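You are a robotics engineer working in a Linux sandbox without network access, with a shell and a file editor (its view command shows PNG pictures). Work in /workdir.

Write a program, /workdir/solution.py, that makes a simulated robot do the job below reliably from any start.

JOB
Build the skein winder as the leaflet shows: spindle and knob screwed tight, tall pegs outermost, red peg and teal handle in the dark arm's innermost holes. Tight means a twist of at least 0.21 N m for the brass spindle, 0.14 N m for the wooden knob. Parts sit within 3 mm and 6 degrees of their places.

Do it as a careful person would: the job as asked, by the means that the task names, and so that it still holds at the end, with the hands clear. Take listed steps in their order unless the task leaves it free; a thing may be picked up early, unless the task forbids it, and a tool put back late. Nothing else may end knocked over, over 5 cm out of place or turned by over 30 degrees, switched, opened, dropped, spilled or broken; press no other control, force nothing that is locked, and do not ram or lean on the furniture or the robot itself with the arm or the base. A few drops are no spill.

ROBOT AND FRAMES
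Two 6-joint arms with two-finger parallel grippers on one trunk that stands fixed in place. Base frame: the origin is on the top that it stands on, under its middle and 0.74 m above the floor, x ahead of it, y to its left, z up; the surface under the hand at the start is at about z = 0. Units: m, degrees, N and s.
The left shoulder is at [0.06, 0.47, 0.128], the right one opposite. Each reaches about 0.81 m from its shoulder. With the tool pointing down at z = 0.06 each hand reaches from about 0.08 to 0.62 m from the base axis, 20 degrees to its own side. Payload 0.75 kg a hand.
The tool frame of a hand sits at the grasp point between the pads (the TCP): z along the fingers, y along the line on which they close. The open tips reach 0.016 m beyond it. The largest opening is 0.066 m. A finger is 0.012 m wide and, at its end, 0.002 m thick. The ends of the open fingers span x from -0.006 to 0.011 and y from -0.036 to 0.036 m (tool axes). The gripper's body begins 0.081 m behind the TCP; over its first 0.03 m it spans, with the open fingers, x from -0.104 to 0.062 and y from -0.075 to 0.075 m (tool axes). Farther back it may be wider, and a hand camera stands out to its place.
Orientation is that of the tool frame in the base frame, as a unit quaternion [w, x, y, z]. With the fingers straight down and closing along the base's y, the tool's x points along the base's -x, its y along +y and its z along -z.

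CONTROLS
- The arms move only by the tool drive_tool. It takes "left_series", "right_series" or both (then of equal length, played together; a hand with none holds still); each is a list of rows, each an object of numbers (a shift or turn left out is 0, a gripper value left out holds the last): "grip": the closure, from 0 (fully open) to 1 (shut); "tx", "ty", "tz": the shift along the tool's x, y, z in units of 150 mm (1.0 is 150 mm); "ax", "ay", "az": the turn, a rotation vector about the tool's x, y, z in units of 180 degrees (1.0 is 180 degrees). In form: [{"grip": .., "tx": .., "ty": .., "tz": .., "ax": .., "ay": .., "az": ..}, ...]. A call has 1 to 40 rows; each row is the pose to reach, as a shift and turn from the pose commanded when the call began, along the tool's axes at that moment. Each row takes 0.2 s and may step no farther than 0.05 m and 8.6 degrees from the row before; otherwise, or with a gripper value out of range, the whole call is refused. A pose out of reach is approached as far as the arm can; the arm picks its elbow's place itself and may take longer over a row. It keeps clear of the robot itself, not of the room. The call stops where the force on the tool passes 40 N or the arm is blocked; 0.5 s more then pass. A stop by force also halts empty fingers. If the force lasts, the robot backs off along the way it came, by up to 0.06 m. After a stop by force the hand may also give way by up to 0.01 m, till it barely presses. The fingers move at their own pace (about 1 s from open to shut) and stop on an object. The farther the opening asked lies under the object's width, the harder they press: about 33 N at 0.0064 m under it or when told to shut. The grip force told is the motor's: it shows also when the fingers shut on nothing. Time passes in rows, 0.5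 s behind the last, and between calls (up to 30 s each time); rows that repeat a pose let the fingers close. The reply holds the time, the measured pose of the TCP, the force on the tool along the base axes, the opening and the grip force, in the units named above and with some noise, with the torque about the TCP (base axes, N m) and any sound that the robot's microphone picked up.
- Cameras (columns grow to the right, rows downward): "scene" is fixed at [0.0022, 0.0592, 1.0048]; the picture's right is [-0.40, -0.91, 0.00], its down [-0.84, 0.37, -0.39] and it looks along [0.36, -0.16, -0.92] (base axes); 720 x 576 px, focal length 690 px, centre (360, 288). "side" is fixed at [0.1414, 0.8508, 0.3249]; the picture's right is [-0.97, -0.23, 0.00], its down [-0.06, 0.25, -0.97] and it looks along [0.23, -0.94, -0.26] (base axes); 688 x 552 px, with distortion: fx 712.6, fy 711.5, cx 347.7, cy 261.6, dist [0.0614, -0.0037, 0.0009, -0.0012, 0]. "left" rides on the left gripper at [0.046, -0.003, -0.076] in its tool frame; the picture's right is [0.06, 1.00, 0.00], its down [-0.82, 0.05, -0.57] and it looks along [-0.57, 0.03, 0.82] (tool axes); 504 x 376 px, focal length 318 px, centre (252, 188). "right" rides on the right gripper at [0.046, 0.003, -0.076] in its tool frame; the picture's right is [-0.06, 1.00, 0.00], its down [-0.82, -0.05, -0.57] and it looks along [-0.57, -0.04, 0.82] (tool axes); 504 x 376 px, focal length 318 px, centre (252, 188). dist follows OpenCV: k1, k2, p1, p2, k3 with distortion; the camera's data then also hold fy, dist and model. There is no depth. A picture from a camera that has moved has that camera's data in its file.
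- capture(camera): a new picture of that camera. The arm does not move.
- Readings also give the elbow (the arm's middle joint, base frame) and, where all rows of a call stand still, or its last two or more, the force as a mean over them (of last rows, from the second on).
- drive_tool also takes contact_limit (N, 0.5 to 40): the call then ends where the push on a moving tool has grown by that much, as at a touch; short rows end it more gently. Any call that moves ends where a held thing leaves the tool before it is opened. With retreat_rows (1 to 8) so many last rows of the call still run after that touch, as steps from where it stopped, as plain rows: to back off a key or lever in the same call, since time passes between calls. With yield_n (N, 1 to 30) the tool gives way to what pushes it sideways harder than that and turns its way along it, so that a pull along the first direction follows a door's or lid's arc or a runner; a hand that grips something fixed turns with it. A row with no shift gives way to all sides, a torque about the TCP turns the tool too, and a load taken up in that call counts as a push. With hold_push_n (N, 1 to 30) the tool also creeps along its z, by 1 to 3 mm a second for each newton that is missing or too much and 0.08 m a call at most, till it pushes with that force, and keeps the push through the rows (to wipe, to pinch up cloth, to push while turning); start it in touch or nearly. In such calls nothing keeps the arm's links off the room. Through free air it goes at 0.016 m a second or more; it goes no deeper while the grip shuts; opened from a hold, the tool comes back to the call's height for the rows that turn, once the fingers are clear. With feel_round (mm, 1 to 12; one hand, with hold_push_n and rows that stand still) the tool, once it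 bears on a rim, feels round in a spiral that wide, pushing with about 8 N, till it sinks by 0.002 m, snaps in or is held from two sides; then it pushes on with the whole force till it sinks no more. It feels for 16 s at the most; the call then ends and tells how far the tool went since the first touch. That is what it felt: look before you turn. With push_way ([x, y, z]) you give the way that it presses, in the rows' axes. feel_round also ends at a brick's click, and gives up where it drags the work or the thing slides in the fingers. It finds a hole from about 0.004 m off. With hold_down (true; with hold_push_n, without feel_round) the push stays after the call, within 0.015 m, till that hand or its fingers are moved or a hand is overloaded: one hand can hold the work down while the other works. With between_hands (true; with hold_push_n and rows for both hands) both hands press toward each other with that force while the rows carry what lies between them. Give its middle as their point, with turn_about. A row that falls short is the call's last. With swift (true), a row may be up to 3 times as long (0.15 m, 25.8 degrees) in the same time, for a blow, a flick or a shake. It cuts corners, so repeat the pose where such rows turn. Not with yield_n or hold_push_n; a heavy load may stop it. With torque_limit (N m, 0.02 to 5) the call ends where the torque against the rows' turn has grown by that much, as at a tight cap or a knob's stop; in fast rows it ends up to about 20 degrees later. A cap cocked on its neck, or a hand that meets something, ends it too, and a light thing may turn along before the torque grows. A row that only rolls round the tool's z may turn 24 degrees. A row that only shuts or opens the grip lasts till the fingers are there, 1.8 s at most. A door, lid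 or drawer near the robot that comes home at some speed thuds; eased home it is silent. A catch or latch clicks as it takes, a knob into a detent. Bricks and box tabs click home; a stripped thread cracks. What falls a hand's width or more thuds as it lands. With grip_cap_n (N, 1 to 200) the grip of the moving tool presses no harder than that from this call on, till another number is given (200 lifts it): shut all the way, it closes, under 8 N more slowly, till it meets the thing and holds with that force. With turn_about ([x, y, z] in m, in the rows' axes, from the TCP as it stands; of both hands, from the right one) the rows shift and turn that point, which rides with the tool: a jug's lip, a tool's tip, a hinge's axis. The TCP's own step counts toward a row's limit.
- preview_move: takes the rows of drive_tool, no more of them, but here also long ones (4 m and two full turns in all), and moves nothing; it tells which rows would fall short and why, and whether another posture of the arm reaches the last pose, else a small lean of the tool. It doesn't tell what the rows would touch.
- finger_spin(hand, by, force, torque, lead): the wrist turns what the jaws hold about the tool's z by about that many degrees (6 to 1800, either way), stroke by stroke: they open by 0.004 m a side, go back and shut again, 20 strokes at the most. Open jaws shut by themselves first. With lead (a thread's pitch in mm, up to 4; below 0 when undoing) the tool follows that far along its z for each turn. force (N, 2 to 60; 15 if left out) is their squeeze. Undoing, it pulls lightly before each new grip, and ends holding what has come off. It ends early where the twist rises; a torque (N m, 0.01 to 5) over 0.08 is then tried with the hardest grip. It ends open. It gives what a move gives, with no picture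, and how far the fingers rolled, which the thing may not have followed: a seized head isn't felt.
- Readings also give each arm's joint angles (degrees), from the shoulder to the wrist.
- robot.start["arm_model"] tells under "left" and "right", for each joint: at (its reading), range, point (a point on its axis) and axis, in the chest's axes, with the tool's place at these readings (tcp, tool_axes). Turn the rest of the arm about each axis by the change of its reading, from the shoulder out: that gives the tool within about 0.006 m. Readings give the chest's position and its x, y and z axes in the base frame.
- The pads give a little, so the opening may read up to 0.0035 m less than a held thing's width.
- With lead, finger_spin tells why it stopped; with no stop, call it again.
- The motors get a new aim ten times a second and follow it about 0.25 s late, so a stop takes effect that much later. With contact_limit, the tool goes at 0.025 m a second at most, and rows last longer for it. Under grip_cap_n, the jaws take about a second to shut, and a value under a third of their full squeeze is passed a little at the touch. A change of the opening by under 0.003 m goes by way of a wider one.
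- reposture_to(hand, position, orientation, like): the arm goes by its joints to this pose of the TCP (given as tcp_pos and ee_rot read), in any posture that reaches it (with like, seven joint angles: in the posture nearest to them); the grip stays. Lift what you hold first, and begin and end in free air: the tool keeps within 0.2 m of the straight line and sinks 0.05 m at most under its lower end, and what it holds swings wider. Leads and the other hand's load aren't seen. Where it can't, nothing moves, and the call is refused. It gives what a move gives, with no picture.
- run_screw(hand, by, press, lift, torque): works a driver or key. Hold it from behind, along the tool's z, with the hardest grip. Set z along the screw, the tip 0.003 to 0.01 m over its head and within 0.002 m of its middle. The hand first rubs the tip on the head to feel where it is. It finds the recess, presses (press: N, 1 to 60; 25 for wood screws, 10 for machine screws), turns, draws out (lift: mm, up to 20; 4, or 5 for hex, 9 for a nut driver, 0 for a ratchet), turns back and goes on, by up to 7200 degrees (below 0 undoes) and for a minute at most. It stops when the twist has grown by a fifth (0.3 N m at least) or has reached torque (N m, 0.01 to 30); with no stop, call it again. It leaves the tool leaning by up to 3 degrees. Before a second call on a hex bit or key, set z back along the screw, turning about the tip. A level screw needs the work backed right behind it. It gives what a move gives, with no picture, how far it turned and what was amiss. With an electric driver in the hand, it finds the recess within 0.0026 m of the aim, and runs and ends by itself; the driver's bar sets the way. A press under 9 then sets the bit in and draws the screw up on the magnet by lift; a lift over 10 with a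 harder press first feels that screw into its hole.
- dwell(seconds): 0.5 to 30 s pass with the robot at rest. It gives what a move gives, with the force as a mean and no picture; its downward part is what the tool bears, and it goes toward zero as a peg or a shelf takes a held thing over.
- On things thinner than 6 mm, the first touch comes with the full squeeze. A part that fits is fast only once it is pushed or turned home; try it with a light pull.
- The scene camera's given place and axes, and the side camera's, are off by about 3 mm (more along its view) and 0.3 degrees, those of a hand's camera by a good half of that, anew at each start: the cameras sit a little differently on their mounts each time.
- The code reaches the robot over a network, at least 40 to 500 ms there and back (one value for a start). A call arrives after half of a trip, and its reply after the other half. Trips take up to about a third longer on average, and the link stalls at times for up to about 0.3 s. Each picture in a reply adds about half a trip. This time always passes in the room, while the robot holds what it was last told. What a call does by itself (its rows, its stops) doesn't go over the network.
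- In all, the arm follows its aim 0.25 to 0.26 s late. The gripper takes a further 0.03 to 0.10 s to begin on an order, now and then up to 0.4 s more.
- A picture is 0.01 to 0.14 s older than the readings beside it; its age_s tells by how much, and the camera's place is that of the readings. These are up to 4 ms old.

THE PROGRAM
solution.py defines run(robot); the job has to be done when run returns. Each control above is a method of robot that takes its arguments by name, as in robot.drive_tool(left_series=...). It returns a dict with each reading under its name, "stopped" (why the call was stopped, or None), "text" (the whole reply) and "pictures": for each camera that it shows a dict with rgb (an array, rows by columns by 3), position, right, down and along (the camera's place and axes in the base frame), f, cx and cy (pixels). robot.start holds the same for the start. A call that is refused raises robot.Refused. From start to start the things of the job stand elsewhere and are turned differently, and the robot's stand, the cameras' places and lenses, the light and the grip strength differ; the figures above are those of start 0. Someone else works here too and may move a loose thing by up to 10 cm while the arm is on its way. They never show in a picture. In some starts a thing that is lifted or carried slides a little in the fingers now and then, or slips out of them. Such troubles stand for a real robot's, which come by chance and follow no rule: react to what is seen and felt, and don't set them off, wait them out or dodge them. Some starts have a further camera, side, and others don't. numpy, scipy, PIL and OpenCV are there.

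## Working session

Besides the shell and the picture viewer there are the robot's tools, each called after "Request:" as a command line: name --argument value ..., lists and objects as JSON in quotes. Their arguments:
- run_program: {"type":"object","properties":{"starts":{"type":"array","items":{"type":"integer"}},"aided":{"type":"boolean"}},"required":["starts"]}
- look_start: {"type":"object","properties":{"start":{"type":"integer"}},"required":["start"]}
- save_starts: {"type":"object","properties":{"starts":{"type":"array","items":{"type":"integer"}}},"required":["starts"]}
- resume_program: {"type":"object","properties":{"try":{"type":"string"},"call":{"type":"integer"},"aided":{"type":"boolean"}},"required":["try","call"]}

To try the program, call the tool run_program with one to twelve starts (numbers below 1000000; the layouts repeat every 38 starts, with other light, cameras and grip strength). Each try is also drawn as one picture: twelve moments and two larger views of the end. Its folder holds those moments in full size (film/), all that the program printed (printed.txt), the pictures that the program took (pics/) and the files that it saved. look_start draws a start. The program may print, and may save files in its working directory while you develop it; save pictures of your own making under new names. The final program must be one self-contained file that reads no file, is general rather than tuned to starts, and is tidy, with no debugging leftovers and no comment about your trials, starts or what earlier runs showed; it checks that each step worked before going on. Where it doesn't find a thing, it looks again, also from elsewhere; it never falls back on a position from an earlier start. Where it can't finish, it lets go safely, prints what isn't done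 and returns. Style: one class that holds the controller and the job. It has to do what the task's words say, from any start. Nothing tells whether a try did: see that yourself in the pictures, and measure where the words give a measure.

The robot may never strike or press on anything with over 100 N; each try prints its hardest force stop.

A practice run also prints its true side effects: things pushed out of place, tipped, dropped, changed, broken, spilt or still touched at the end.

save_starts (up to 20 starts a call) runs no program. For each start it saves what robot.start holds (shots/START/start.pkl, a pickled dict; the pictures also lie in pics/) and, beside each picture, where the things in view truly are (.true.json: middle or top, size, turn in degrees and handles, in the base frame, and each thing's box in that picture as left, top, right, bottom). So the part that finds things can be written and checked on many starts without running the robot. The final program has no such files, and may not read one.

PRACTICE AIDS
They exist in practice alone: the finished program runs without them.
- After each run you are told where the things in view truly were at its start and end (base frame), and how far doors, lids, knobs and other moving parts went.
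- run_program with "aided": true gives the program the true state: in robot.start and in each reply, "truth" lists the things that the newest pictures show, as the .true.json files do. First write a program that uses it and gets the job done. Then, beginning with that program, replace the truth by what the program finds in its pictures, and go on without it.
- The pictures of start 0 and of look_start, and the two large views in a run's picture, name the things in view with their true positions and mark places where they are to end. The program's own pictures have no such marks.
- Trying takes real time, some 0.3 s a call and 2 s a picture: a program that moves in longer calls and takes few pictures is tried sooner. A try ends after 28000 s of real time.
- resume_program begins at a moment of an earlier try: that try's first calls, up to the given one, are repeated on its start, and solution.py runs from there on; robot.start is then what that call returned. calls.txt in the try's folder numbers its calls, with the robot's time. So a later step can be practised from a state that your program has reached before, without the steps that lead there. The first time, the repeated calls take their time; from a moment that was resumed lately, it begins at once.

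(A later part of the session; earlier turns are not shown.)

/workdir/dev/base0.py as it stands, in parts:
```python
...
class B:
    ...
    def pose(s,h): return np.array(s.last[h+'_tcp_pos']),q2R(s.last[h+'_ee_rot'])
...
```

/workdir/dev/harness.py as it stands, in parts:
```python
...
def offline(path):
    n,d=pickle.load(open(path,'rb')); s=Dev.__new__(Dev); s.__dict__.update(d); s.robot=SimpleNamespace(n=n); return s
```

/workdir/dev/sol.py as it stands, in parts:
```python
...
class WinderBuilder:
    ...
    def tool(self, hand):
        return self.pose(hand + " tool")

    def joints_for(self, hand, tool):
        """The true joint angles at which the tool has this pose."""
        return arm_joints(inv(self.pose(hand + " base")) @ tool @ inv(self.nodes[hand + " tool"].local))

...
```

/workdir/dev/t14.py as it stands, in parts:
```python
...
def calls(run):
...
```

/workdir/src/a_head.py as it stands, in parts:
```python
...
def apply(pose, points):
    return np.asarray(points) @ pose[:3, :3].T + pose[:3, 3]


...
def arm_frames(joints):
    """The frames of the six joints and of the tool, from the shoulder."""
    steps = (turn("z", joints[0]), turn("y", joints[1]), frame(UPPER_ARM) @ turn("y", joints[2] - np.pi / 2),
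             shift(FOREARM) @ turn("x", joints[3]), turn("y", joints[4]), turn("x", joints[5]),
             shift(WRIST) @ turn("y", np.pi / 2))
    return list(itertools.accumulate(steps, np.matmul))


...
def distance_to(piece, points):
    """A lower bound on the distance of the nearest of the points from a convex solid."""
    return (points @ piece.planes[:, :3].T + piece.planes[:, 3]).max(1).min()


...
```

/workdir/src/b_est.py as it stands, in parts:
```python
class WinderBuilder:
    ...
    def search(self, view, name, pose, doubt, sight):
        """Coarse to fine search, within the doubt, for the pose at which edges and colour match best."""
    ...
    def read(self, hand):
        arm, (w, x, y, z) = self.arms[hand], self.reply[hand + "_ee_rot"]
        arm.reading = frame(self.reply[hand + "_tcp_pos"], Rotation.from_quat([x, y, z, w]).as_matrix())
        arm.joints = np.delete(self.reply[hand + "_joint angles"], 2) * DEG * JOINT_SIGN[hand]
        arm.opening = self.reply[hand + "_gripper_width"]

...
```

```bash
cd /workdir/dev; cat mont.py; cat rig.py; cat /workdir/src/b_est.py
```

```text
import sys, cv2, numpy as np
def mont(files, cols, scale, out, labels=None):
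    ims=[cv2.imread(f) if isinstance(f,str) else f for f in files]
    ims=[cv2.resize(i,None,fx=scale,fy=scale,interpolation=cv2.INTER_AREA if scale<1 else cv2.INTER_CUBIC) for i in ims]
    h=max(i.shape[0] for i in ims); w=max(i.shape[1] for i in ims)
    rows=(len(ims)+cols-1)//cols
    M=np.zeros((rows*h,cols*w,3),np.uint8)
    for k,i in enumerate(ims):
        M[k//cols*h:k//cols*h+i.shape[0],k%cols*w:k%cols*w+i.shape[1]]=i
        if labels: cv2.putText(M,str(labels[k]),(k%cols*w+5,k//cols*h+18),0,0.55,(0,255,255),1,cv2.LINE_AA)
    cv2.imwrite(out,M)
if __name__=='__main__':
    out,cols,scale=sys.argv[1],int(sys.argv[2]),float(sys.argv[3])
    fs=sys.argv[4:]
    mont(fs,cols,scale,out,[f.split('/')[-1][:-4] for f in fs])
from harness import *
import re,ast,glob
from PIL import Image
def calls(run): return {int(m[1]):(m[2],m[3],m[4]) for m in re.finditer(r'^(\d+) (\w+) (\{.*?\}) :: (.*?)(?=^\d+ \w+ \{|\Z)',open(f'/workdir/runs/{run}/calls.log').read(),re.S|re.M)}
def picture(run,n,C):
    F=sorted(glob.glob(f'/workdir/runs/{run}/pics/*.json'),key=lambda f:int(f.split('/')[-1].split('_')[0]))
    caps=[k for k in C if C[k][0]=='capture']; f=F[len(F)-len(caps)+caps.index(n)]
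    p=json.load(open(f)); p['rgb']=np.array(Image.open(f[:-4]+'png').convert('RGB')); return f.split('_')[-1][:-5],p
def true_at(run,n):
    S={}
    for l in open(f'/workdir/runs/{run}/truth.log'):
        if int(l.split()[0])>n: break
        for m in re.finditer(r'([a-z][a-z ]+):(\[.*?\])',l): S[m[1]]=ast.literal_eval(m[2])
    return S
def at(run,state,n,C=None):
    """the builder of a saved state, with the arms as at call n, and that call's view"""
    b=offline(f'/workdir/runs/{run}/state_{state}.pkl'); C=C or calls(run); b.log=lambda *a:None
    k=max(k for k in C if k<n and C[k][0]!='capture')
    for m in re.finditer(r'^((?:left|right)_[a-z_ ]+): (.*)$',C[k][2],re.M): b.reply[m[1]]=ast.literal_eval(m[2])
    for h in HANDS: b.read(h); b.drift(h,1)
    cam,p=picture(run,n,C)
    return b,b.view_of(cam,p)
class WinderBuilder:
    """The controller and the job."""

    def __init__(self, robot):
        self.robot = robot
        self.random = np.random.default_rng(0)
        self.reply = robot.start
        self.nodes, self.covariance = {}, np.zeros((0, 0))
        self.arms, self.neutral = {}, {}
        self.add("scene", None, camera_pose(robot.start["pictures"]["scene"]), spread((3, 3, 7), 0.35))
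        for hand in HANDS:
            arm = self.arms[hand] = SimpleNamespace(holds=None, held_width=0.0, steadies=False, push=0.0,
                                                    way=np.zeros(6))
            self.read(hand)
            arm.aim = arm.reading
            camera = camera_pose(robot.start["pictures"][hand])
            arm.mount = frame(LENS[hand], arm.reading[:3, :3].T @ camera[:3, :3])
            arm.bias = frame(apply(arm.reading, LENS[hand]) - camera[:3, 3])
            self.add(hand + " base", None, frame(SHOULDER[hand]), spread(3, 0.5))
            self.add(hand + " joints", None, np.zeros(6), np.array([1.5, 1, 1.2, 4, 2, 3.5]) * DEG)
            self.add(hand + " tool", hand, np.eye(4), DRIFT)
            self.add(hand + " camera", hand + " tool", arm.mount, spread(2.5, 0.3))
        self.start_job()

    # ------------------------------------------------------------ the filter

    def add(self, name, parent, local, sigma):
        """Enters a frame into the filter, placed in its parent's frame."""
        size = len(self.covariance)
        if name not in self.nodes:
            self.nodes[name] = SimpleNamespace(rows=slice(size, size + 6), lost=False)
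            self.covariance = np.pad(self.covariance, (0, 6))
        node = self.nodes[name]
        node.parent, node.local = parent, local
        self.covariance[node.rows] = self.covariance[:, node.rows] = 0
        self.covariance[node.rows, node.rows] = np.diag(np.square(sigma))

    def locate(self, name):
        """The pose of a frame, and how it moves with the filter's errors."""
        if name is None:
            return np.eye(4), np.zeros((6, len(self.covariance)))
        if name in HANDS:
            arm, offsets = self.arms[name], self.nodes[name + " joints"]
            base, motion = self.locate(name + " base")
            frames = arm_frames(arm.joints + offsets.local)
            motion[:, offsets.rows] = adjoint(base) @ joint_twists(frames)
            return base @ frames[-1] @ inv(frame(SHOULDER[name]) @ arm_frames(arm.joints)[-1]) @ arm.reading, motion
        node = self.nodes[name]
        pose, motion = self.locate(node.parent)
        pose = pose @ node.local
        motion[:, node.rows] = adjoint(pose)
        return pose, motion

    def pose(self, name):
        return self.locate(name)[0]

    def relative(self, viewer, name):
        (origin, origin_motion), (pose, motion) = self.locate(viewer), self.locate(name)
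        return inv(origin) @ pose, adjoint(inv(pose)) @ (motion - origin_motion)

    def attach(self, name, parent):
        """From now on the frame moves with this parent."""
        node = self.nodes[name]
        node.local, motion = self.relative(parent, name)
        node.parent = parent
        across = motion @ self.covariance
        across[:, node.rows] = across @ motion.T
        self.covariance[node.rows], self.covariance[:, node.rows] = across, across.T

    def loosen(self, name, about, sigma, keep=1.0):
        """Adds doubt along the axes of the frame about, and forgets what is known along those not kept."""
        rows = self.nodes[name].rows
        change = adjoint(inv(self.pose(name)) @ about)
        kept = change * np.asarray(keep) @ np.linalg.inv(change)
        self.covariance[rows] = kept @ self.covariance[rows]
        self.covariance[:, rows] = self.covariance[:, rows] @ kept.T
        self.covariance[rows, rows] += change * np.square(sigma) @ change.T

    def put(self, name, pose):
        node = self.nodes[name]
        node.local = inv(self.pose(node.parent)) @ pose

    def fuse(self, viewer, name, fit):
        """Updates the filter with a fitted pose of a frame as the viewer sees it."""
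        before = {key: node.local for key, node in self.nodes.items()}
        error = np.zeros(len(self.covariance))
        for _ in range(3):
            pose, motion = self.relative(viewer, name)
            cross = self.covariance @ motion.T
            gain = cross @ np.linalg.inv(np.eye(6) + fit.weight @ motion @ cross)
            error = gain @ (fit.pull - fit.weight @ (twist_of(inv(fit.pose) @ pose) - motion @ error))
            for key, node in self.nodes.items():
                step = error[node.rows]
                node.local = before[key] + step if key.endswith("joints") else before[key] @ screw(step)
        self.covariance -= gain @ fit.weight @ cross.T
        self.covariance = (self.covariance + self.covariance.T) / 2

    def surprise(self, viewer, name, fit):
        """The squared Mahalanobis distance of a fit from what the filter expects."""
        pose, motion = self.relative(viewer, name)
        doubt = motion @ self.covariance @ motion.T
        pull = fit.pull - fit.weight @ twist_of(inv(fit.pose) @ pose)
        scaled = np.linalg.solve(np.eye(6) + fit.weight @ doubt, pull)
        return scaled @ np.linalg.solve(fit.weight + np.eye(6), pull)

    def known(self, name):
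        node = self.nodes.get(name)
        return name not in SHAPES or node is not None and not node.lost and self.known(node.parent)

    def parts(self):
        return [name for name in SHAPES if self.known(name)]

    # ------------------------------------------------------------ seeing

    def view_of(self, camera, picture):
        rgb = picture["rgb"].astype(np.float32)
        view = SimpleNamespace(
            camera=camera if camera == "scene" else camera + " camera", rgb=rgb, focal=picture["f"], maps={},
            centre=np.array([picture["cx"], picture["cy"]]) - 0.5, size=np.array(rgb.shape[1::-1]))
        tone = tones(cv2.GaussianBlur(rgb, (0, 0), 0.7))
        coarse = tone[::4, ::4].reshape(-1, 3)
        plain = coarse[(np.abs(coarse[:, 1:] - self.neutral.get(camera, np.zeros(3))[1:]).max(1) < 0.25)
                       & (coarse[:, 0] > np.percentile(coarse[:, 0], 97) - 0.5)]
        if camera not in self.neutral or len(plain) > 0.15 * len(coarse):
            self.neutral[camera] = np.median(plain if len(plain) else coarse, 0)
        view.tone = tone - self.neutral[camera].astype(np.float32)
        if camera in HANDS:
            arm = self.arms[camera]
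            arm.reading = arm.bias @ camera_pose(picture) @ inv(arm.mount)
            fingers = np.zeros(rgb.shape[:2], np.uint8)
            for side in FINGERS:
                for piece in FINGERS[side]:
                    points = apply(inv(self.nodes[view.camera].local), piece.points + [0, side * arm.opening / 2, 0])
                    pixels = project(view, np.maximum(points, [-1, -1, 0.008]))
                    cv2.fillConvexPoly(fingers, cv2.convexHull(pixels.astype(np.int32)), 1)
            near = cv2.dilate(fingers, np.ones((25, 25)))
            blind = (fingers & (colour_match(view.tone - np.float32([0.5, 0, 0]), "robot") > 0.4)
                     | near & (colour_match(view.tone + np.float32([0.35, 0, 0]), "robot") > 0.4))
        else:
            blind = cv2.morphologyEx((colour_match(view.tone, "robot") > 0.4).astype(np.uint8), cv2.MORPH_OPEN,
                                     np.ones((7, 7)))
        view.blind = cv2.dilate(blind, np.ones((5, 5))).astype(np.float32)
        return view

    def edge_map(self, view, blur):
        """The picture's structure tensor at one scale."""
        if blur not in view.maps:
            smooth = cv2.GaussianBlur(contrast(view.rgb), (0, 0), blur)
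            dx, dy = (cv2.Sobel(smooth, -1, *order) * (blur / 3) for order in ((1, 0), (0, 1)))
            tensor = np.dstack([(dx * dx).sum(2), 2 * (dx * dy).sum(2), (dy * dy).sum(2)])
            view.maps[blur] = tensor * (cv2.GaussianBlur(view.blind, (0, 0), blur / 2) < 0.1)[..., None]
        return view.maps[blur]

    def colour_map(self, view, colour, blur=0):
        if (colour, blur) not in view.maps:
            if blur:
                match = cv2.GaussianBlur(self.colour_map(view, colour), (0, 0), blur)
            elif colour == "print":
                darker = cv2.morphologyEx(view.tone[..., 0], cv2.MORPH_BLACKHAT, np.ones((31, 31)))
                match = np.clip(darker / 0.2 - 0.4, 0, 1) * (1 - view.blind)
            elif colour == "brass":
                match = np.maximum(colour_match(view.tone, colour), colour_match(view.tone, "glint"))
            else:
                match = colour_match(view.tone, colour)
            view.maps[colour, blur] = match
        return view.maps[colour, blur]

    def in_sight(self, view, name, pose, others):
        """The outline and core points of a part that the picture should show, or None if they are too few."""
        shape, eye = SHAPES[name], inv(pose)[:3, 3]
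        edge, tangents = outline_points(shape, eye, max(np.linalg.norm(eye) * 4 / view.focal, MM))
        points = np.vstack([edge, shape.core])
        seen = apply(pose, points)
        pixels = project(view, seen)
        on_edge = np.arange(len(points)) < len(edge)
        front = ~on_edge
        front[on_edge] = ~hidden_by(shape, eye, edge)
        shown = front & (seen[:, 2] > 0.03) & (np.minimum(pixels, view.size - 1 - pixels).min(1) > 3)
        shown &= sample(view.blind, np.clip(pixels, -9, 9999)) < 0.01
        for other, place in others.items():
            if other != name and shown.any():
                rays = seen[shown] / np.linalg.norm(seen[shown], axis=1)[:, None]
                size = SHAPES[other].end + SHAPES[other].side + SHAPES[other].top
                if np.linalg.norm(np.cross(rays, place[:3, 3]), axis=1).min() < size:
                    shown[shown] = ~hidden_by(SHAPES[other], inv(place)[:3, 3], apply(inv(place), seen[shown]))
        chosen = np.flatnonzero(shown & on_edge)
        chosen = chosen[np.unique(np.floor(pixels[chosen] / 2) @ [1, 1000], return_index=True)[1]]
        if len(chosen) < 10:
            return None
        ways = project(view, apply(pose, edge[chosen] + 1e-4 * tangents[chosen])) - pixels[chosen]
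        normals = ways[:, ::-1] * [-1, 1] / (np.linalg.norm(ways, axis=1)[:, None] + 1e-12)
        return SimpleNamespace(points=edge[chosen], pixels=pixels[chosen], normals=normals,
                               core=points[shown & ~on_edge], share=shown[on_edge].sum() / front[on_edge].sum())

    def search(self, view, name, pose, doubt, sight):
        """Coarse to fine search, within the doubt, for the pose at which edges and colour match best."""
        thin = slice(None, None, len(sight.points) // 120 + 1)
        points, normals = np.vstack([sight.points[thin], sight.core]), sight.normals[thin]
        values, vectors = np.linalg.eigh(doubt)
        root = vectors * np.sqrt(np.maximum(values, 0))
        motion = pixel_motion(view, pose, points).reshape(-1, 6) @ root
        values, vectors = np.linalg.eigh(motion.T @ motion / len(points))
        root, reach = root @ vectors, np.sqrt(np.maximum(values, 1e-9))
        facing = np.c_[normals[:, 0] ** 2, normals[:, 0] * normals[:, 1], normals[:, 1] ** 2].astype(np.float32)
        best, width = np.zeros((1, 6)), np.full(6, 1.3)
        for blur in (8, 4, 2, 1):
            if reach.max() < blur * 1.2 or blur > max(np.ptp(sight.pixels, axis=0).min() / 5, 2):
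                continue
            tried = np.vstack([best, best[self.random.integers(len(best), size=900)]
                               + self.random.normal(size=(900, 6)) * width])
            twists = tried @ root.T
            moved = points @ Rotation.from_rotvec(twists[:, 3:]).as_matrix().transpose(0, 2, 1) + twists[:, None, :3]
            pixels = np.clip(project(view, apply(pose, moved)), -9, 9999)
            edges = (sample(self.edge_map(view, blur), pixels[:, :len(normals)]) * facing).sum(2)
            edges = np.sqrt(np.maximum(edges, 0)) * FAINT.get(name, 1)
            score = np.minimum(edges / 0.3, 1).mean(1) - 0.004 * (tried ** 2).sum(1)
            if len(sight.core):
                colours = sample(self.colour_map(view, SHAPES[name].colour, blur), pixels[:, len(normals):], 0.3)
                score += 0.5 * colours.mean(1)
            best, width = tried[np.argsort(-score)[:25]], np.minimum(0.8 * blur / reach, 0.6)
        return pose @ screw(root @ best[0])

    def fit(self, view, name, expected, doubt, others):
        """Fits a part's outline to a picture, starting from a pose expected with this covariance."""
        sight = self.in_sight(view, name, expected, others)
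        if sight is None:
            return None
        pose = self.search(view, name, expected, doubt, sight)
        for reach in (4, 3, 2):
            sight = self.in_sight(view, name, pose, others)
            if sight is None:
                return None
            offsets, clear = find_edges(view, sight.pixels, sight.normals, reach, FAINT.get(name, 1))
            motion = np.einsum("ni,nij->nj", sight.normals, pixel_motion(view, pose, sight.points))
            away, step = twist_of(inv(expected) @ pose), np.zeros(6)
            for softness in (reach / 2, reach / 4, reach / 5, reach / 5):
                trust = clear / (1 + ((offsets - motion @ step) / softness) ** 2) / (0.25 + len(offsets) / 250)
                weight, pull = motion.T * trust @ motion, motion.T * trust @ offsets
                step = np.linalg.solve(np.eye(6) + doubt @ weight, doubt @ pull - away)
            pose = pose @ screw(step)
        middle = sight.points.mean(0)
        ray = np.r_[middle - inv(pose)[:3, 3], 0, 0, 0] * 0.1 * MM / np.linalg.norm(sight.points.std(0))
        change = adjoint(frame(middle))
        floor = change * spread(0.08 + 0.3 * np.linalg.norm(pose[:3, 3]), 0.12) ** 2 @ change.T + np.outer(ray, ray)
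        damp = np.linalg.inv(np.eye(6) + weight @ floor)
        edges = (clear * np.exp(-0.5 * ((offsets - motion @ step) / 0.6) ** 2)).mean()
        colours = self.colour_map(view, SHAPES[name].colour)
        colour = sample(colours, project(view, apply(pose, sight.core))).mean() if len(sight.core) else 0.4
        edges *= 1.25 if name == "spindle" else 1
        return SimpleNamespace(pose=pose, weight=damp @ weight, pull=damp @ (pull - weight @ step), edges=edges,
                               colour=colour, count=len(offsets), share=sight.share,
                               score=edges * min(1, 0.2 + 2 * colour if name in WASHERS else 0.65 + colour))

    def others_in(self, view):
        camera = inv(self.pose(view.camera))
        return {name: camera @ self.pose(name) for name in self.parts()}

    def track(self, view, name, boldness=1.0):
        """Updates a part from a picture: True if it is seen, False if it is missing, None if out of sight."""
        known = self.covariance.copy()
        self.shake(name, boldness)
        expected, motion = self.relative(view.camera, name)
        doubt, self.covariance = motion @ self.covariance @ motion.T, known
        fit = self.fit(view, name, expected, doubt, self.others_in(view))
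        self.noted(view, name, fit)
        if fit is None or fit.share < 0.15 and fit.count < (20 if fit.score > 0.75 else 40):
            return None
        moved = self.surprise(view.camera, name, fit) > 16
        if fit.score < GOOD_FIT + 0.15 * moved - 0.12 * bool(self.holder_of(name)):
            return False if fit.share > 0.4 else None
        if moved:
            self.shake(name, 2 * boldness)
        self.fuse(view.camera, name, fit)
        return True

    def noted(self, view, name, fit):
        pass

    def shake(self, name, boldness=1.0):
        """Allows for the ways in which a part, and all that it rests on, can get out of place unnoticed."""
        node, pose = self.nodes[name], self.pose(name)
        if node.parent is None:
            self.loosen(name, frame(pose[:3, 3]), spread((2, 2, 0), (0, 0, 1.5)) * boldness)
        elif node.parent.endswith("tool"):
            self.loosen(name, self.pose(node.parent), spread((1.5, 0, 2), (0.3, 2, 0.3)) * boldness)
        else:
            self.loosen(name, pose, spread(0.2, np.array([1, 1, 3]) * boldness if name == "pale arm" else 0.25))
            self.shake(node.parent, boldness)

    def take_in(self, view):
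        """Updates all parts that a picture shows, the largest first; tells which of them were seen."""
        others = self.others_in(view)
        sights = {name: self.in_sight(view, name, pose, others) for name, pose in others.items() if name != "leaflet"}
        names = sorted((name for name in sights if sights[name]), key=lambda name: -len(sights[name].points))
        seen = {name: self.track(view, name) for name in names}
        if any(seen.values()):
            seen.update({name: self.track(view, name) for name in names if seen[name] is False})
        return seen

    def look(self, camera):
        view = self.view_of(camera, self.robot.capture(camera=camera)["pictures"][camera])
        view.seen = self.take_in(view)
        return view

    def read(self, hand):
        arm, (w, x, y, z) = self.arms[hand], self.reply[hand + "_ee_rot"]
        arm.reading = frame(self.reply[hand + "_tcp_pos"], Rotation.from_quat([x, y, z, w]).as_matrix())
        arm.joints = np.delete(self.reply[hand + "_joint angles"], 2) * DEG * JOINT_SIGN[hand]
        arm.opening = self.reply[hand + "_gripper_width"]

    def drift(self, hand, distance):
        """The arm's unexplained error changes as the arm moves."""
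        node, kept = self.nodes[hand + " tool"], np.exp(-distance / 0.2)
        node.local = screw(twist_of(node.local) * kept)
        self.loosen(hand + " tool", self.pose(hand + " tool"), DRIFT * np.sqrt(1 - kept ** 2), kept)
```

```bash
cd /workdir/runs/040_start27; grep -E 'LOOK' log.txt | awk '$1>=66 && $1<=194' | grep -o -E '^[0-9]+ LOOK [a-z]+|spe[!?]?:[^ ]+' | paste -sd' ' | sed 's/LOOK//g'; grep -E '^(7[0-9]|8[0-9]|9[0-9]|1[0-9][0-9]) ' truth.log | grep spindle | grep -o -E '^[0-9]+|brass spindle:\[[^]]*\]' | paste -sd' ' | cut -c1-900; ls o_01[6-9]* o_00[6-9]*; cat /workdir/src/c_find.py
```

```text
66  right 71  left spe!:0.22/26/c10 74  left spe?:0.34/97/c10 82  left 85  left 87  left 103  left 105  left 109  left 122  left 123  scene spe!:0.05/1/c0 126  left 128  left 150  left 161  left 166  left 173  right spe!:0.03/7/c0 179  left spe:0.66/5/c6 182  left spe:0.56/5/c6 193  left spe:0.40/14/c6 194  scene spe:0.73/2/c10
83 brass spindle:[(387, -58, 14, -35.0, 90)] 192 brass spindle:[(385, -56, 39, -35.0, 90)] 194 brass spindle:[(386, -56, 40, -35.0, 90)] 195 brass spindle:[(230, -37, 88, 57.0, 170)] 196 brass spindle:[(225, -43, 77, 66.0, 177)] 197 brass spindle:[(225, -42, 68, 66.0, 178)] 199 brass spindle:[(228, -44, 54, 67.0, 176)]
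o_0066_right.jpg
o_0071_left.jpg
o_0074_left.jpg
o_0082_left.jpg
o_0085_left.jpg
o_0087_left.jpg
o_0161_left.jpg
o_0166_left.jpg
o_0173_right.jpg
o_0179_left.jpg
o_0182_left.jpg
o_0193_left.jpg
o_0194_scene.jpg
o_0198_left.jpg

    # ------------------------------------------------------------ finding things anew

    def covered(self, view, names):
        """The pixels that these parts fill."""
        mask, others = np.zeros(view.blind.shape, np.uint8), self.others_in(view)
        for name in names:
            cloud = SHAPES[name].cloud
            seen = apply(others[name], cloud if SHAPES[name].profile is not None
                         else np.vstack([cloud, cloud * [1, 1, 0]]))
            seen = seen[seen[:, 2] > 0.02]
            if len(seen):
                cv2.fillConvexPoly(mask, cv2.convexHull(project(view, seen).round().astype(np.int32)), 1)
        return cv2.dilate(mask, np.ones((3, 3)))

    def free_colour(self, view, name):
        """Where the part's colour shows and no other known part accounts for it."""
        known = [other for other in self.parts() if other != name and (other != "board" or name in BARS)]
        return self.colour_map(view, SHAPES[name].colour) * (1 - self.covered(view, known))

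    def strange(self, view, name):
        """Where the picture shows neither the table nor another known part."""
        known = [other for other in self.parts() if other != name]
        return (1 - self.colour_map(view, "table")) * (1 - self.covered(view, known))

    def large_guesses(self, view, name, floor):
        """The likeliest poses of a bar, the board or the leaflet, by colour inside and none around."""
        shape, camera, sheet = SHAPES[name], inv(self.pose(view.camera)), name == "leaflet"
        match = cv2.GaussianBlur(self.free_colour(view, name), (0, 0), 3 if sheet else 1)
        places = grid((*TABLE[0], floor), (*TABLE[1], floor), 0.012 if sheet else 0.006)
        if not sheet:
            middle = project(view, apply(camera, places + [0, 0, shape.top]))
            places = places[sample(cv2.dilate(match, np.ones((5, 5))), np.clip(middle[:, None], -9, 9999))[:, 0] > 0.4]
        core, found = shape.core[::len(shape.core) // 30 + 1], []
        for yaw in np.arange(-9, 10, 3) * DEG if sheet else np.arange(-90, 90, 3) * DEG:
            rest = turn("z", yaw) @ shape.rests[0]
            points = apply(camera, places)[:, None] + apply(rest, np.vstack([core, shape.halo])) @ camera[:3, :3].T
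            if len(places):
                values = sample(match, np.clip(project(view, points), -9, 9999), 0.1)
                score = values[:, :len(core)].mean(1) - values[:, len(core):].mean(1)
                found += [(score[k], frame(places[k]) @ rest) for k in np.argsort(-score)[:30]]
        guesses = []
        for score, pose in sorted(found, key=lambda item: -item[0]):
            if score > 0.1 and all(np.linalg.norm((pose - other)[:3, 3]) > 0.025 for other in guesses):
                guesses.append(pose)
        return guesses[:10] * 4 if sheet else guesses[:4] * 2

    def small_guesses(self, view, name):
        """Poses in which a small part might rest, at the likeliest spots of its colour."""
        shape, camera = SHAPES[name], self.pose(view.camera)
        match, middle = self.free_colour(view, name), shape.core.mean(0)
        size = max(shape.side, shape.top / 6) * view.focal / camera[2, 3]
        if name == "knob":
            darker = cv2.morphologyEx(view.tone[..., 0], cv2.MORPH_BLACKHAT, np.ones((int(3 * size) | 1,) * 2))
            match = match * np.clip(darker / 0.3, 0, 1)
        around = np.maximum(match, self.strange(view, name))
        spots = cv2.GaussianBlur(match, (0, 0), 0.5 * size) - cv2.GaussianBlur(around, (0, 0), 1.8 * size)
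        pixels = peaks(spots, 40, int(3 * size) | 1)
        places = back_project(view, camera, pixels, middle[2])
        inside = ((places[:, :2] > TABLE[0]) & (places[:, :2] < TABLE[1])).all(1)
        guesses = []
        for pixel in pixels[inside][:5 if name == "knob" else 3]:
            for rest in shape.rests:
                for yaw in np.arange(0, 360, 360 if abs(rest[2, 2]) > 0.9 else 30) * DEG:
                    pose = turn("z", yaw) @ rest
                    centre = apply(pose, middle)
                    floor = self.floor_at(back_project(view, camera, pixel[None], centre[2] + 0.018)[0])
                    place = back_project(view, camera, pixel[None], centre[2] + floor)[0]
                    guesses.append(shift(*(place - centre)[:2], floor) @ pose)
        return guesses

    def floor_at(self, point):
        if "board" not in self.parts():
            return 0.0
        x, y, _ = np.abs(apply(inv(self.pose("board")), point))
        return SHAPES["board"].top if x < SHAPES["board"].end and y < SHAPES["board"].side else 0.0

    def seek(self, view, name, floor=0.0):
        """The best fit of a part that may rest anywhere in the picture, or None."""
        shape = SHAPES[name]
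        large = shape.profile is None
        camera, motion = self.locate(view.camera)
        others, best = self.others_in(view), None
        match = self.free_colour(view, name) if large else self.strange(view, name)
        guesses = self.large_guesses(view, name, floor) if large else self.small_guesses(view, name)
        stocked = name in self.nodes and self.nodes[name].parent == "board"
        for count, pose in enumerate([self.pose(name)] + guesses if stocked else guesses):
            if large and name in self.nodes and self.pose(name)[:3, 0] @ pose[:3, 0] < 0:
                pose = pose @ turn("z", np.pi)
            about = frame(apply(pose, shape.core.mean(0)))
            reach = max(3, 0.08 * shape.top / MM)
            sigma = spread((6, 6, 0.1), (0.05, 0.05, 2)) if large else spread((reach, reach, 0.2), (0.3, 0.3, 12))
            if name == "leaflet":
                sigma = spread((8, 8, 3), (0.5, 2, 2))
            change, shake = adjoint(inv(pose) @ about) * sigma, adjoint(inv(pose)) @ motion
            fit = self.fit(view, name, inv(camera) @ pose, change @ change.T + shake @ self.covariance @ shake.T,
                           others)
            if fit is None or fit.share < 0.4:
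                continue
            hull = cv2.convexHull(project(view, apply(fit.pose, shape.cloud)).round().astype(np.int32))
            inside = cv2.fillConvexPoly(np.zeros(match.shape, np.uint8), hull, 1)
            ring = cv2.dilate(inside, np.ones((11, 11))) > cv2.dilate(inside, np.ones((3, 3)))
            likeness = min(1, 0.3 + fit.colour) * (1 - 0.8 * match[ring].mean())
            fit.merit = fit.edges * (fit.edges ** 3 if name == "leaflet" else likeness)
            fit.merit *= 0.85 ** sum(np.linalg.norm((about - spot)[:2, 3]) < 0.015 for spot in self.mirages[name])
            self.noted(view, name, fit)
            if fit.merit > (best.merit if best else GOOD_FIT - 0.05):
                best, fit.guess, fit.about, fit.sigma = fit, pose, about, sigma
                fit.parent = "board" if stocked and count == 0 else None
        return best

    def find(self, view, name):
        """Enters a part anew if the picture shows it anywhere."""
        fit = self.seek(view, name)
        if fit:
            self.add(name, fit.parent, inv(self.pose(fit.parent)) @ fit.guess, np.zeros(6))
            self.nodes[name].lost = False
            self.loosen(name, fit.about, fit.sigma * [2, 2, 1, 1, 1, 1])
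            self.fuse(view.camera, name, fit)
        return bool(fit)

    def find_winder(self, view):
        """Finds the winder by its uppermost bar, if it is not where it was."""
        top = [name for name in self.built if name in BARS][-1]
        if view.seen.get(top) is not False:
            return
        was, self.nodes["foot"].lost = self.pose(top), True
        fit = self.seek(view, top, was[2, 3])
        self.nodes["foot"].lost = False
        if fit:
            now = self.pose(view.camera) @ fit.pose
            spun = turn("z", heading(now[:3, 0]) - heading(was[:3, 0]))
            if "pale arm" in self.built and np.linalg.norm((now - was)[:2, 3]) < 0.015:
                self.add("pale arm", "spindle", spun @ self.nodes["pale arm"].local, spread(0.3, (1, 1, 2)))
                spun = np.eye(4)
            moved = shift(*now[:2, 3]) @ spun @ shift(*-was[:2, 3])
            self.add("foot", None, moved @ self.pose("foot"), spread((4, 4, 0.1), (0.05, 0.05, 2)))
            view.seen = self.take_in(view)

    def stock_board(self, view):
        """Enters the washers and tall pegs, which stand at the board's two ends."""
        white, seen = self.colour_map(view, "white", 1), inv(self.pose(view.camera)) @ self.pose("board")
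        washers = np.array(list(WASHERS.values())) * MM
        ends = [sample(white, project(view, apply(seen, washers * [way, 1, 1] + [0, 0.008, 0.003]))).sum()
                for way in (1, -1)]
        if ends[1] > ends[0]:
            self.add("board", None, self.pose("board") @ turn("z", np.pi), spread((4, 4, 0.1), (0.05, 0.05, 1)))
        for name, place in {**WASHERS, **TALL_PEGS}.items():
            self.add(name, "board", frame(np.array(place) * MM), spread(0.5, 0.5))

    def find_all(self, view):
        """Searches a picture for every thing whose place is not known; tells which are still missing."""
        for name in ("leaflet", "board") + BARS[::-1] + tuple(WASHERS) + tuple(TALL_PEGS) + SMALL_PARTS:
            new = name not in self.nodes
            if name not in (*WASHERS, *TALL_PEGS) if new else self.nodes[name].lost:
                if self.find(view, name) and new and name == "board":
                    self.stock_board(view)

    def map_clutter(self, view):
        """Points on the things that are no part of the job: each as tall as the scene picture allows."""
        grey = cv2.GaussianBlur(view.tone[..., 0], (0, 0), 1.2)
        marked = (cv2.morphologyEx(grey, cv2.MORPH_GRADIENT, np.ones((3, 3))) > 0.09)
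        marked = (marked | (self.colour_map(view, "table") < 0.3)).astype(np.uint8)
        pixels = np.argwhere(view.blind)
        robot = pixels[back_project(view, self.pose("scene"), pixels[:, ::-1], 0)[:, 0] < BACK_OF_TABLE]
        explained = self.covered(view, self.parts())
        explained[tuple(robot.T)] = 1
        marked[cv2.dilate(explained, np.ones((13, 13))) > 0] = 0
        for operation, size in ((cv2.MORPH_CLOSE, 21), (cv2.MORPH_OPEN, 13)):
            marked = cv2.morphologyEx(marked, operation, cv2.getStructuringElement(cv2.MORPH_ELLIPSE, (size, size)))
        points = grid((0.1, -0.56, 0), (0.74, 0.56, 0), 0.012)[:, None] + np.outer(np.arange(10) * 0.02, [0, 0, 1])
        pixels = np.clip(project(view, apply(inv(self.pose("scene")), points)), 0, view.size - 1)
        filled = np.logical_and.accumulate(sample(marked, pixels) > 0, 1)
        self.clutter = points[filled & (points[..., 2] < np.where(points[..., 0] > BACK_OF_TABLE, 0.19, 0.07))]
```

```bash
cd /workdir/runs/040_start27; python3 /workdir/dev/mont.py /tmp/m.png 3 0.62 o_0071_left.jpg o_0173_right.jpg o_0179_left.jpg o_0182_left.jpg o_0193_left.jpg o_0198_left.jpg; grep -E '^(6[6-9]|7[0-9]|8[0-3]) ' truth.log | cut -c1-300; grep -E '^(6[6-9]|7[0-9]|8[0-3]) ' log.txt | cut -c1-200
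```

```text
81 winder foot:[(334, 50, 38, -6.0, 1)]
82 winder foot:[(334, 50, 39, -6.0, 1)]
83 winder foot:[(230, -47, 45, -109.0, 1)] brass spindle:[(387, -58, 14, -35.0, 90)]
66 LOOK right [0.2 0.3 0.4] bod:0.87/1/c8 reg:0.89/2/c6 ta1:0.85/3/c10 ta3:0.85/0/c4 ta4?:0.84/0/c10
66 . released 1.4 -0.5 z0.0 r0 0 -0 P-9
66 PART foot l 0 z18 g16 c0.2 
71 LOOK left [-0.1  0.  -0.4] fot:0.81/1/c10 crt:0.87/2/c10 spe!:0.22/26/c10 pam:0.93/1/c10
74 LOOK left [-0.2  0.5 -1.8] fot:0.80/3/c8 crt:0.85/2/c10 spe?:0.34/97/c10 pam:0.98/2/c10
82 LOOK left [-0.1 -0.1  0.2] fot:0.76/1/c6 crt:0.65/1/c10 pam:0.93/1/c10
```

View /tmp/m.png

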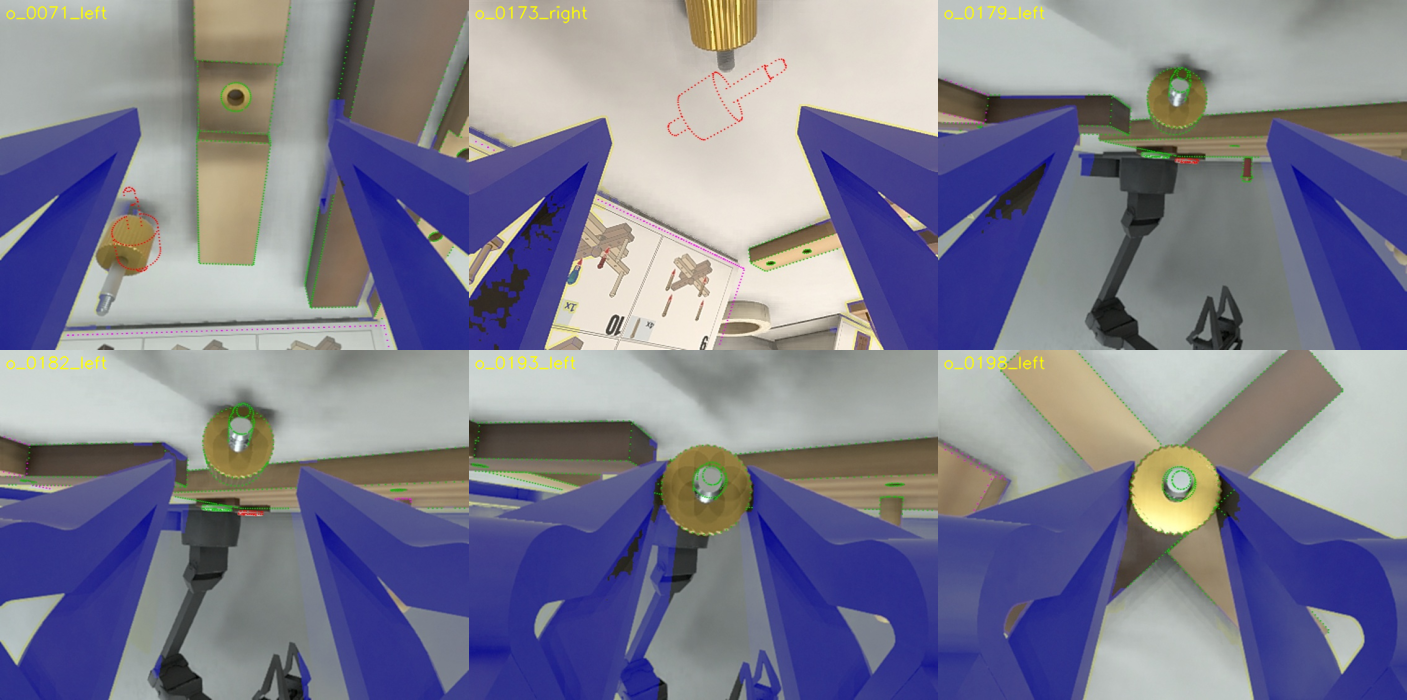

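```bash
cd /workdir/dev; cat > txt.py <<'E'
import sys; from rig import *
C=calls(sys.argv[1])
for n in range(int(sys.argv[2]),int(sys.argv[3])+1):
    k,a,t=C[n]; h='left' if 'left' in a else 'right'
    L=t.split('\n'); other=[l for l in L if l and not l.startswith(('left_','right_','chest','t:'))]
    g=lambda key:next((l.split(': ')[1] for l in L if l.startswith(h+'_'+key)),'')
    print(n,a[:40],g('tcp_pos'),g('joint'),g('ft_force'),'|'.join(other)[:int(sys.argv[4]) if len(sys.argv)>4 else 300])
E
python3 txt.py 040_start10 1189 1194 500; python3 txt.py 040_start19 1118 1121 500;  python3 txt.py 040_start0 1059 1066 200; python3 txt.py 040_start8 1742 1750 200;  python3 txt.py 040_start8 1803 1807 400
```

```text
1189 {'right_series': 1} [0.259, -0.441, 0.2663] [8.6, -29.3, 0.0, 110.2, -0.3, 99.2, 5.7] [-2.5, -0.8, -4.9] right joints allow a turn about the tool's z of: [170.0, -180.0]
1190 {'left_series': 40} [0.1368, -0.1314, 0.1011] [95.4, 47.1, 0.0, 51.2, -44.0, 74.1, 82.3] [0.5, 6.2, 1.3] left hand out of reach, approached as far as the arm can: row 39 (row 39: the arm would meet the robot's body; short by 0.014 m and 1.0 degrees)|left joints allow a turn about the tool's z of: [250.0, -90.0]
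1191 {'left_series': 5} [0.1381, -0.1321, 0.102] [95.4, 47.1, 0.0, 51.2, -44.6, 74.0, 83.0] [-0.2, -0.1, 1.4] left hand out of reach, approached as far as the arm can: row 2 (row 2: the arm would meet the robot's body; short by 0.011 m and 2.0 degrees)|left joints allow a turn about the tool's z of: [80.0, -90.0]
1192 {'left_series': 5} [0.138, -0.1321, 0.1018] [95.4, 47.1, 0.0, 51.2, -44.6, 74.0, 83.0] [0.0, -0.4, 1.4] left hand out of reach, approached as far as the arm can: row 2 (row 2: the arm would meet the robot's body; short by 0.015 m and 2.0 degrees)|left joints allow a turn about the tool's z of: [80.0, -90.0]
1193 {'left_series': 2} [0.1378, -0.1322, 0.1016] [95.5, 47.1, 0.0, 51.3, -44.6, 73.9, 83.0] [1.1, 0.6, 1.3] left joints allow a turn about the tool's z of: [80.0, -90.0]
1194 {'left_series': 8} [0.1369, -0.1326, 0.1329] [95.6, 47.0, 0.0, 45.4, -43.6, 78.9, 78.2] [0.4, 1.0, -4.5] left joints allow a turn about the tool's z of: [250.0, -90.0]
1118 {'right_series': 1} [0.2594, -0.4346, 0.2656] [7.5, -28.1, 0.0, 109.6, 2.6, 100.2, 7.9] [-2.3, -0.5, -4.3] right joints allow a turn about the tool's z of: [160.0, -180.0]
1119 {'left_series': 40} [0.153, -0.0959, 0.0997] [95.2, 50.5, 0.0, 46.2, -46.1, 88.9, 97.7] [1.2, 11.1, 0.9] left hand out of reach, approached as far as the arm can: row 39 (row 39: the arm would meet the robot's body; short by 0.03 m and 3.0 degrees)|left joints allow a turn about the tool's z of: [270.0, -70.0]
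1120 {'left_series': 5} [0.1539, -0.0963, 0.1001] [95.2, 50.6, 0.0, 46.1, -46.4, 88.9, 97.8] [0.3, 8.5, -0.3] left hand out of reach, approached as far as the arm can: row 2 (row 2: the arm would meet the robot's body; short by 0.013 m and 2.0 degrees)|left joints allow a turn about the tool's z of: [0.0, -60.0]
1121 {'left_series': 5} [0.1538, -0.0964, 0.1001] [95.2, 50.6, 0.0, 46.0, -46.4, 88.9, 97.8] [1.4, 8.1, -0.1] left hand out of reach, approached as far as the arm can: row 2 (row 2: the arm would meet the robot's body; short by 0.015 m and 2.0 degrees)|left joints allow a turn about the tool's z of: [0.0, -60.0]
1059 {'right_series': 1} [0.2656, -0.4442, 0.2677] [10.7, -29.2, 0.0, 110.1, -3.7, 97.6, 11.5] [1.1, 0.3, 1.2] right joints allow a turn about the tool's z of: [160.0, -180.0]
1060 {'left_series': 40} [0.1783, -0.0802, 0.1287] [89.8, 21.6, 0.0, 101.1, -86.2, 35.5, 119.4] [-4.6, -7.1, 22.3] left joints allow a turn about the tool's z of: [290.0, -50.0]
1061 {'left_series': 2} [0.1699, -0.0628, 0.1263] [90.2, 18.4, 0.0, 105.8, -86.5, 34.0, 120.4] [-11.3, -18.2, 33.3] left joints allow a turn about the tool's z of: [290.0, -50.0]
1062 {'left_series': 2} [0.17, -0.064, 0.1349] [90.2, 17.7, 0.0, 105.5, -86.4, 34.0, 120.3] [0.9, -0.4, 7.5] left joints allow a turn about the tool's z of: [290.0, -50.0]|stops so far: 1, the hardest at 46 N|stopped in row 2 (left hand): the force on the tool passed its limit at 46 N (the readings are from 
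1063 {'camera': 'left'}    
1064 {'left_series': 16} [0.1652, -0.0622, 0.0791] [90.9, 23.9, 0.0, 107.9, -96.5, 34.9, 133.0] [-6.8, -0.8, 24.1] left joints allow a turn about the tool's z of: [120.0, -40.0]|stops so far: 1, the hardest at 46 N
1065 {'left_series': 2} [0.2227, -0.0229, 0.0218] [84.6, 28.2, 0.0, 110.4, -93.6, 35.3, 130.2] [-5.0, -3.0, 11.9] left joints allow a turn about the tool's z of: [300.0, -40.0]|stops so far: 1, the hardest at 46 N
1066 {'left_series': 2} [0.2252, -0.0267, 0.0317] [84.4, 27.6, 0.0, 109.8, -94.0, 35.7, 131.5] [-0.3, 0.1, -2.5] left joints allow a turn about the tool's z of: [300.0, -40.0]|stops so far: 1, the hardest at 46 N
1742 {'left_series': 1} [0.2602, 0.5086, 0.2685] [-5.1, -29.0, 0.0, 109.8, -6.0, 99.1, -7.6] [-4.2, 0.1, -3.5] left joints allow a turn about the tool's z of: [160.0, -180.0]
1743 {'right_series': 31} [0.162, -0.0776, 0.1521] [61.8, -8.0, 0.0, 141.3, 119.5, 33.3, -140.1] [-3.8, -2.2, 33.2] right joints allow a turn about the tool's z of: [310.0, -30.0]
1744 {'right_series': 2} [0.1593, -0.0759, 0.1561] [62.3, -8.1, 0.0, 141.5, 121.4, 33.9, -141.3] [-0.8, 0.2, 7.3] right joints allow a turn about the tool's z of: [310.0, -30.0]|stops so far: 1, the hardest at 45 N|stopped in row 2 (right hand): the force on the tool passed its limit at 45 N (the readings are fro
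1745 {'right_series': 2} [0.1656, -0.0768, 0.156] [61.9, -8.2, 0.0, 141.3, 122.0, 32.9, -141.9] [-1.3, -1.6, 6.4] right joints allow a turn about the tool's z of: [310.0, -30.0]|stops so far: 2, the hardest at 45 N|stopped in row 2 (right hand): the force on the tool passed its limit at 40 N (the readings are fro
1746 {'camera': 'right'}    
1747 {'right_series': 13} [0.1687, -0.0701, 0.156] [62.1, -6.1, 0.0, 141.4, 128.8, 35.8, -147.7] [-2.2, -1.6, 5.2] right joints allow a turn about the tool's z of: [320.0, -20.0]|stops so far: 3, the hardest at 45 N|stopped in row 10 (right hand): the force on the tool passed its limit at 40 N (the readings are fr
1748 {'right_series': 3} [0.1699, -0.0666, 0.1558] [62.4, -5.2, 0.0, 141.3, 131.6, 36.7, -149.7] [-1.1, -1.2, 4.4] right joints allow a turn about the tool's z of: [320.0, -20.0]|stops so far: 4, the hardest at 45 N|stopped in row 3 (right hand): the force on the tool passed its limit at 44 N (the readings are fro
1749 {'right_series': 3} [0.1707, -0.0661, 0.156] [62.4, -5.1, 0.0, 141.2, 131.7, 36.8, -149.9] [-0.8, -0.8, 5.7] right joints allow a turn about the tool's z of: [320.0, -20.0]|stops so far: 5, the hardest at 45 N|stopped in row 3 (right hand): the force on the tool passed its limit at 44 N (the readings are fro
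1750 {'right_series': 3} [0.1706, -0.0658, 0.1563] [62.4, -5.0, 0.0, 141.2, 132.1, 37.1, -150.1] [-0.2, 0.1, 5.5] right joints allow a turn about the tool's z of: [320.0, -20.0]|stops so far: 6, the hardest at 45 N|stopped in row 3 (right hand): the force on the tool passed its limit at 44 N (the readings are fro
1803 {'right_series': 1} [0.1316, -0.3503, 0.0797] [52.0, -5.7, 0.0, 136.0, 4.9, 86.8, 1.7] [0.2, 1.4, 3.3] right joints allow a turn about the tool's z of: [10.0, -70.0]|stops so far: 6, the hardest at 45 N
1804 {'camera': 'right'}    
1805 {'right_series': 3} [0.1287, -0.3528, 0.0731] [52.1, -5.4, 0.0, 137.3, 5.0, 85.1, 1.8] [0.7, -0.2, 3.0] right hand out of reach, approached as far as the arm can: row 3 (row 3: the arm would meet the robot's body; short by 0.007 m and 0.0 degrees)|right joints allow a turn about the tool's z of: [0.0, -60.0]|stops so far: 6, the hardest at 45 N
1806 {'right_series': 1} [0.1286, -0.353, 0.073] [52.1, -5.4, 0.0, 137.3, 5.0, 85.1, 1.8] [1.2, 1.2, 2.1] right hand out of reach, approached as far as the arm can: row 1 (row 1: the arm would meet the robot's body; short by 0.009 m and 0.0 degrees)|right joints allow a turn about the tool's z of: [0.0, -60.0]|stops so far: 6, the hardest at 45 N
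1807 {'right_series': 1} [0.1284, -0.3531, 0.0729] [52.1, -5.4, 0.0, 137.4, 5.1, 85.1, 1.8] [1.7, 0.9, 2.2] right hand out of reach, approached as far as the arm can: row 1 (row 1: the arm would meet the robot's body; short by 0.009 m and 1.0 degrees)|right joints allow a turn about the tool's z of: [0.0, -60.0]|stops so far: 6, the hardest at 45 N
```

```bash
cd /workdir/dev; cat > near.py <<'E'
import sys; from rig import *
run,state,a,z=sys.argv[1],sys.argv[2],int(sys.argv[3]),int(sys.argv[4])
C=calls(run); b=offline(f'/workdir/runs/{run}/state_{state}.pkl')
pegs={n:apply(b.pose(n),SHAPES[n].cloud) for n in b.built if n in PEGS}
print({n[-6:]:(b.pose(n)[:2,3]/MM).round().tolist() for n in pegs}, (b.pose('spindle')[:2,3]/MM).round())
for n in range(a,z+1):
    k,arg,t=C[n]
    if k=='capture': print(n,'cap',arg); continue
    for m in re.finditer(r'^((?:left|right)_[a-z_ ]+): (.*)$',t,re.M): b.reply[m[1]]=ast.literal_eval(m[2])
    h='left' if 'left' in arg else 'right'; b.read(h); T=b.tool(h); o=b.arms[h].opening; out=[]
    for name,P in pegs.items():
        L=apply(inv(T),P)
        d={f'palm{i}':distance_to(p,L) for i,p in enumerate(PALM)}
        d.update({f'fin{i}':min(distance_to(FINGERS[s][i],L-[0,s*o/2,0]) for s in (-1,1)) for i in (0,1)})
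        W=b.pose(h+' base')@arm_frames(b.joints_for(h,T))[3]; d['fore']=cKDTree(apply(W,FOREARM_CLOUD)).query(P)[0].min()
        w=min(d,key=d.get)
        if d[w]<.03: out.append('%s %s %.0f'%(name[-1],w,d[w]/MM))
    print(n,h[0],re.search(r'\d+',arg)[0],(apply(T,[0,0,.016])/MM).round(),'o%.0f'%(o/MM),'Fz',b.reply[h+'_ft_force'][2],*out)
E
python3 near.py 040_start7 tall_peg_2 1078 1094;  python3 near.py 040_start14 red_peg 1335 1360; python3 near.py 040_start22 red_peg 1352 1370; python3 near.py 040_start0 tall_peg_4 1060 1062; python3 near.py 040_start8 tall_peg_4 1743 1745
```

```text
{' peg 1': [235.0, 96.0], ' peg 2': [133.0, -64.0]} [265. -35.]
1078 r 1 [ 449. -278.   53.] o34 Fz 2.7
1079 r 2 [ 450. -278.   51.] o13 Fz 1.5
1080 r 7 [ 449. -279.   84.] o13 Fz -4.5
1081 cap {'camera': 'right'}
1082 cap {'camera': 'scene'}
1083 r 24 [ 263. -446.  247.] o13 Fz 2.8
1084 r 1 [ 259. -441.  248.] o13 Fz -4.1
1085 l 40 [247.  36.  91.] o3 Fz 3.9 1 fin1 1
1086 l 1 [247.  36.  90.] o3 Fz 2.2 1 fin1 1
1087 l 1 [247.  38.  94.] o3 Fz -3.1 1 fin1 1
1088 cap {'camera': 'left'}
1089 l 5 [247.  37.  66.] o3 Fz 4.1 1 fin1 3
1090 l 1 [246.  37.  65.] o3 Fz 3.1 1 fin1 4
1091 l 2 [246.  38.  64.] o3 Fz 6.3 1 fin1 3
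1092 l 2 [247.  38.  64.] o2 Fz 10.7 1 fin1 3
1093 cap {'camera': 'left'}
1094 r 30 [373.   8. 152.] o13 Fz -3.2
{' peg 1': [211.0, 65.0], ' peg 2': [402.0, 47.0], ' peg 3': [194.0, -125.0], ' peg 4': [383.0, -144.0], 'ed peg': [340.0, -5.0]} [296. -39.]
1335 cap {'camera': 'scene'}
1336 r 0 [ 257. -442.  254.] o66 Fz 1.0
1337 cap {'camera': 'scene'}
1338 l 6 [ 204. -107.  107.] o3 Fz -4.7 3 fin0 8
1339 r 0 [ 256. -442.  254.] o66 Fz 1.4
1340 r 0 [ 256. -442.  254.] o66 Fz 1.2
1341 l 40 [251. 504. 249.] o66 Fz 3.0
1342 l 1 [259. 500. 248.] o66 Fz -4.6
1343 r 32 [  95. -131.  131.] o66 Fz 1.2
1344 r 1 [ 101. -135.  132.] o66 Fz 1.6
1345 cap {'camera': 'right'}
1346 r 14 [106. -80.  94.] o66 Fz -2.2
1347 cap {'camera': 'right'}
1348 r 2 [106. -80.  94.] o40 Fz -1.5
1349 r 5 [104. -80.  69.] o40 Fz 2.7 3 palm2 24
1350 cap {'camera': 'right'}
1351 r 3 [104. -79.  55.] o40 Fz 2.6 3 palm2 24
1352 r 3 [105. -80.  41.] o40 Fz 4.4 3 palm2 24
1353 r 2 [105. -80.  40.] o22 Fz 6.0 3 palm2 23
1354 r 7 [106. -81.  74.] o22 Fz -5.4 3 palm2 24
1355 cap {'camera': 'right'}
1356 cap {'camera': 'scene'}
1357 r 31 [ 258. -440.  255.] o22 Fz 1.7
1358 l 32 [192.  10. 104.] o2 Fz 1.5 1 fin1 -13
1359 l 1 [206.  20. 102.] o2 Fz -3.6 1 fin0 -11
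1360 cap {'camera': 'left'}
{' peg 1': [127.0, 48.0], ' peg 2': [318.0, 48.0], ' peg 3': [127.0, -143.0], ' peg 4': [318.0, -142.0], 'ed peg': [261.0, -8.0]} [223. -47.]
1352 l 1 [259. 499. 252.] o66 Fz -3.0
1353 r 13 [ 420. -444.   88.] o66 Fz 2.4
1354 r 1 [ 419. -450.   91.] o66 Fz -0.8
1355 cap {'camera': 'right'}
1356 r 10 [ 442. -444.   95.] o66 Fz -1.2
1357 cap {'camera': 'right'}
1358 r 2 [ 443. -444.   96.] o40 Fz -0.6
1359 r 5 [ 445. -444.   71.] o40 Fz 3.3
1360 cap {'camera': 'right'}
1361 r 4 [ 444. -445.   52.] o40 Fz 3.2
1362 r 2 [ 444. -445.   42.] o40 Fz 3.8
1363 r 2 [ 444. -445.   41.] o22 Fz 7.1
1364 r 7 [ 441. -446.   73.] o22 Fz -4.8
1365 cap {'camera': 'right'}
1366 cap {'camera': 'scene'}
1367 r 18 [ 258. -445.  254.] o22 Fz 2.3
1368 r 1 [ 260. -440.  249.] o22 Fz -4.5
1369 l 31 [118.  12.  81.] o2 Fz 2.1 1 fin0 -9
1370 l 1 [138.  26.  86.] o2 Fz -4.2 1 fin0 -2
{' peg 1': [247.0, 107.0], ' peg 2': [429.0, 47.0], ' peg 3': [188.0, -75.0], ' peg 4': [370.0, -134.0]} [309. -14.]
1060 l 40 [ 177. -101.  129.] o3 Fz 22.3 3 fin0 4
1061 l 2 [168. -84. 126.] o5 Fz 33.3 3 fin0 5
1062 l 2 [168. -85. 135.] o10 Fz 7.5 3 fin0 3
{' peg 1': [203.0, 92.0], ' peg 2': [388.0, 42.0], ' peg 3': [153.0, -93.0], ' peg 4': [338.0, -142.0]} [270. -26.]
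1743 r 31 [161. -63. 141.] o2 Fz 33.2 3 fin0 -6
1744 r 2 [158. -61. 145.] o2 Fz 7.3 3 fin0 -7
1745 r 2 [165. -62. 145.] o2 Fz 6.4 3 fin0 -7
```

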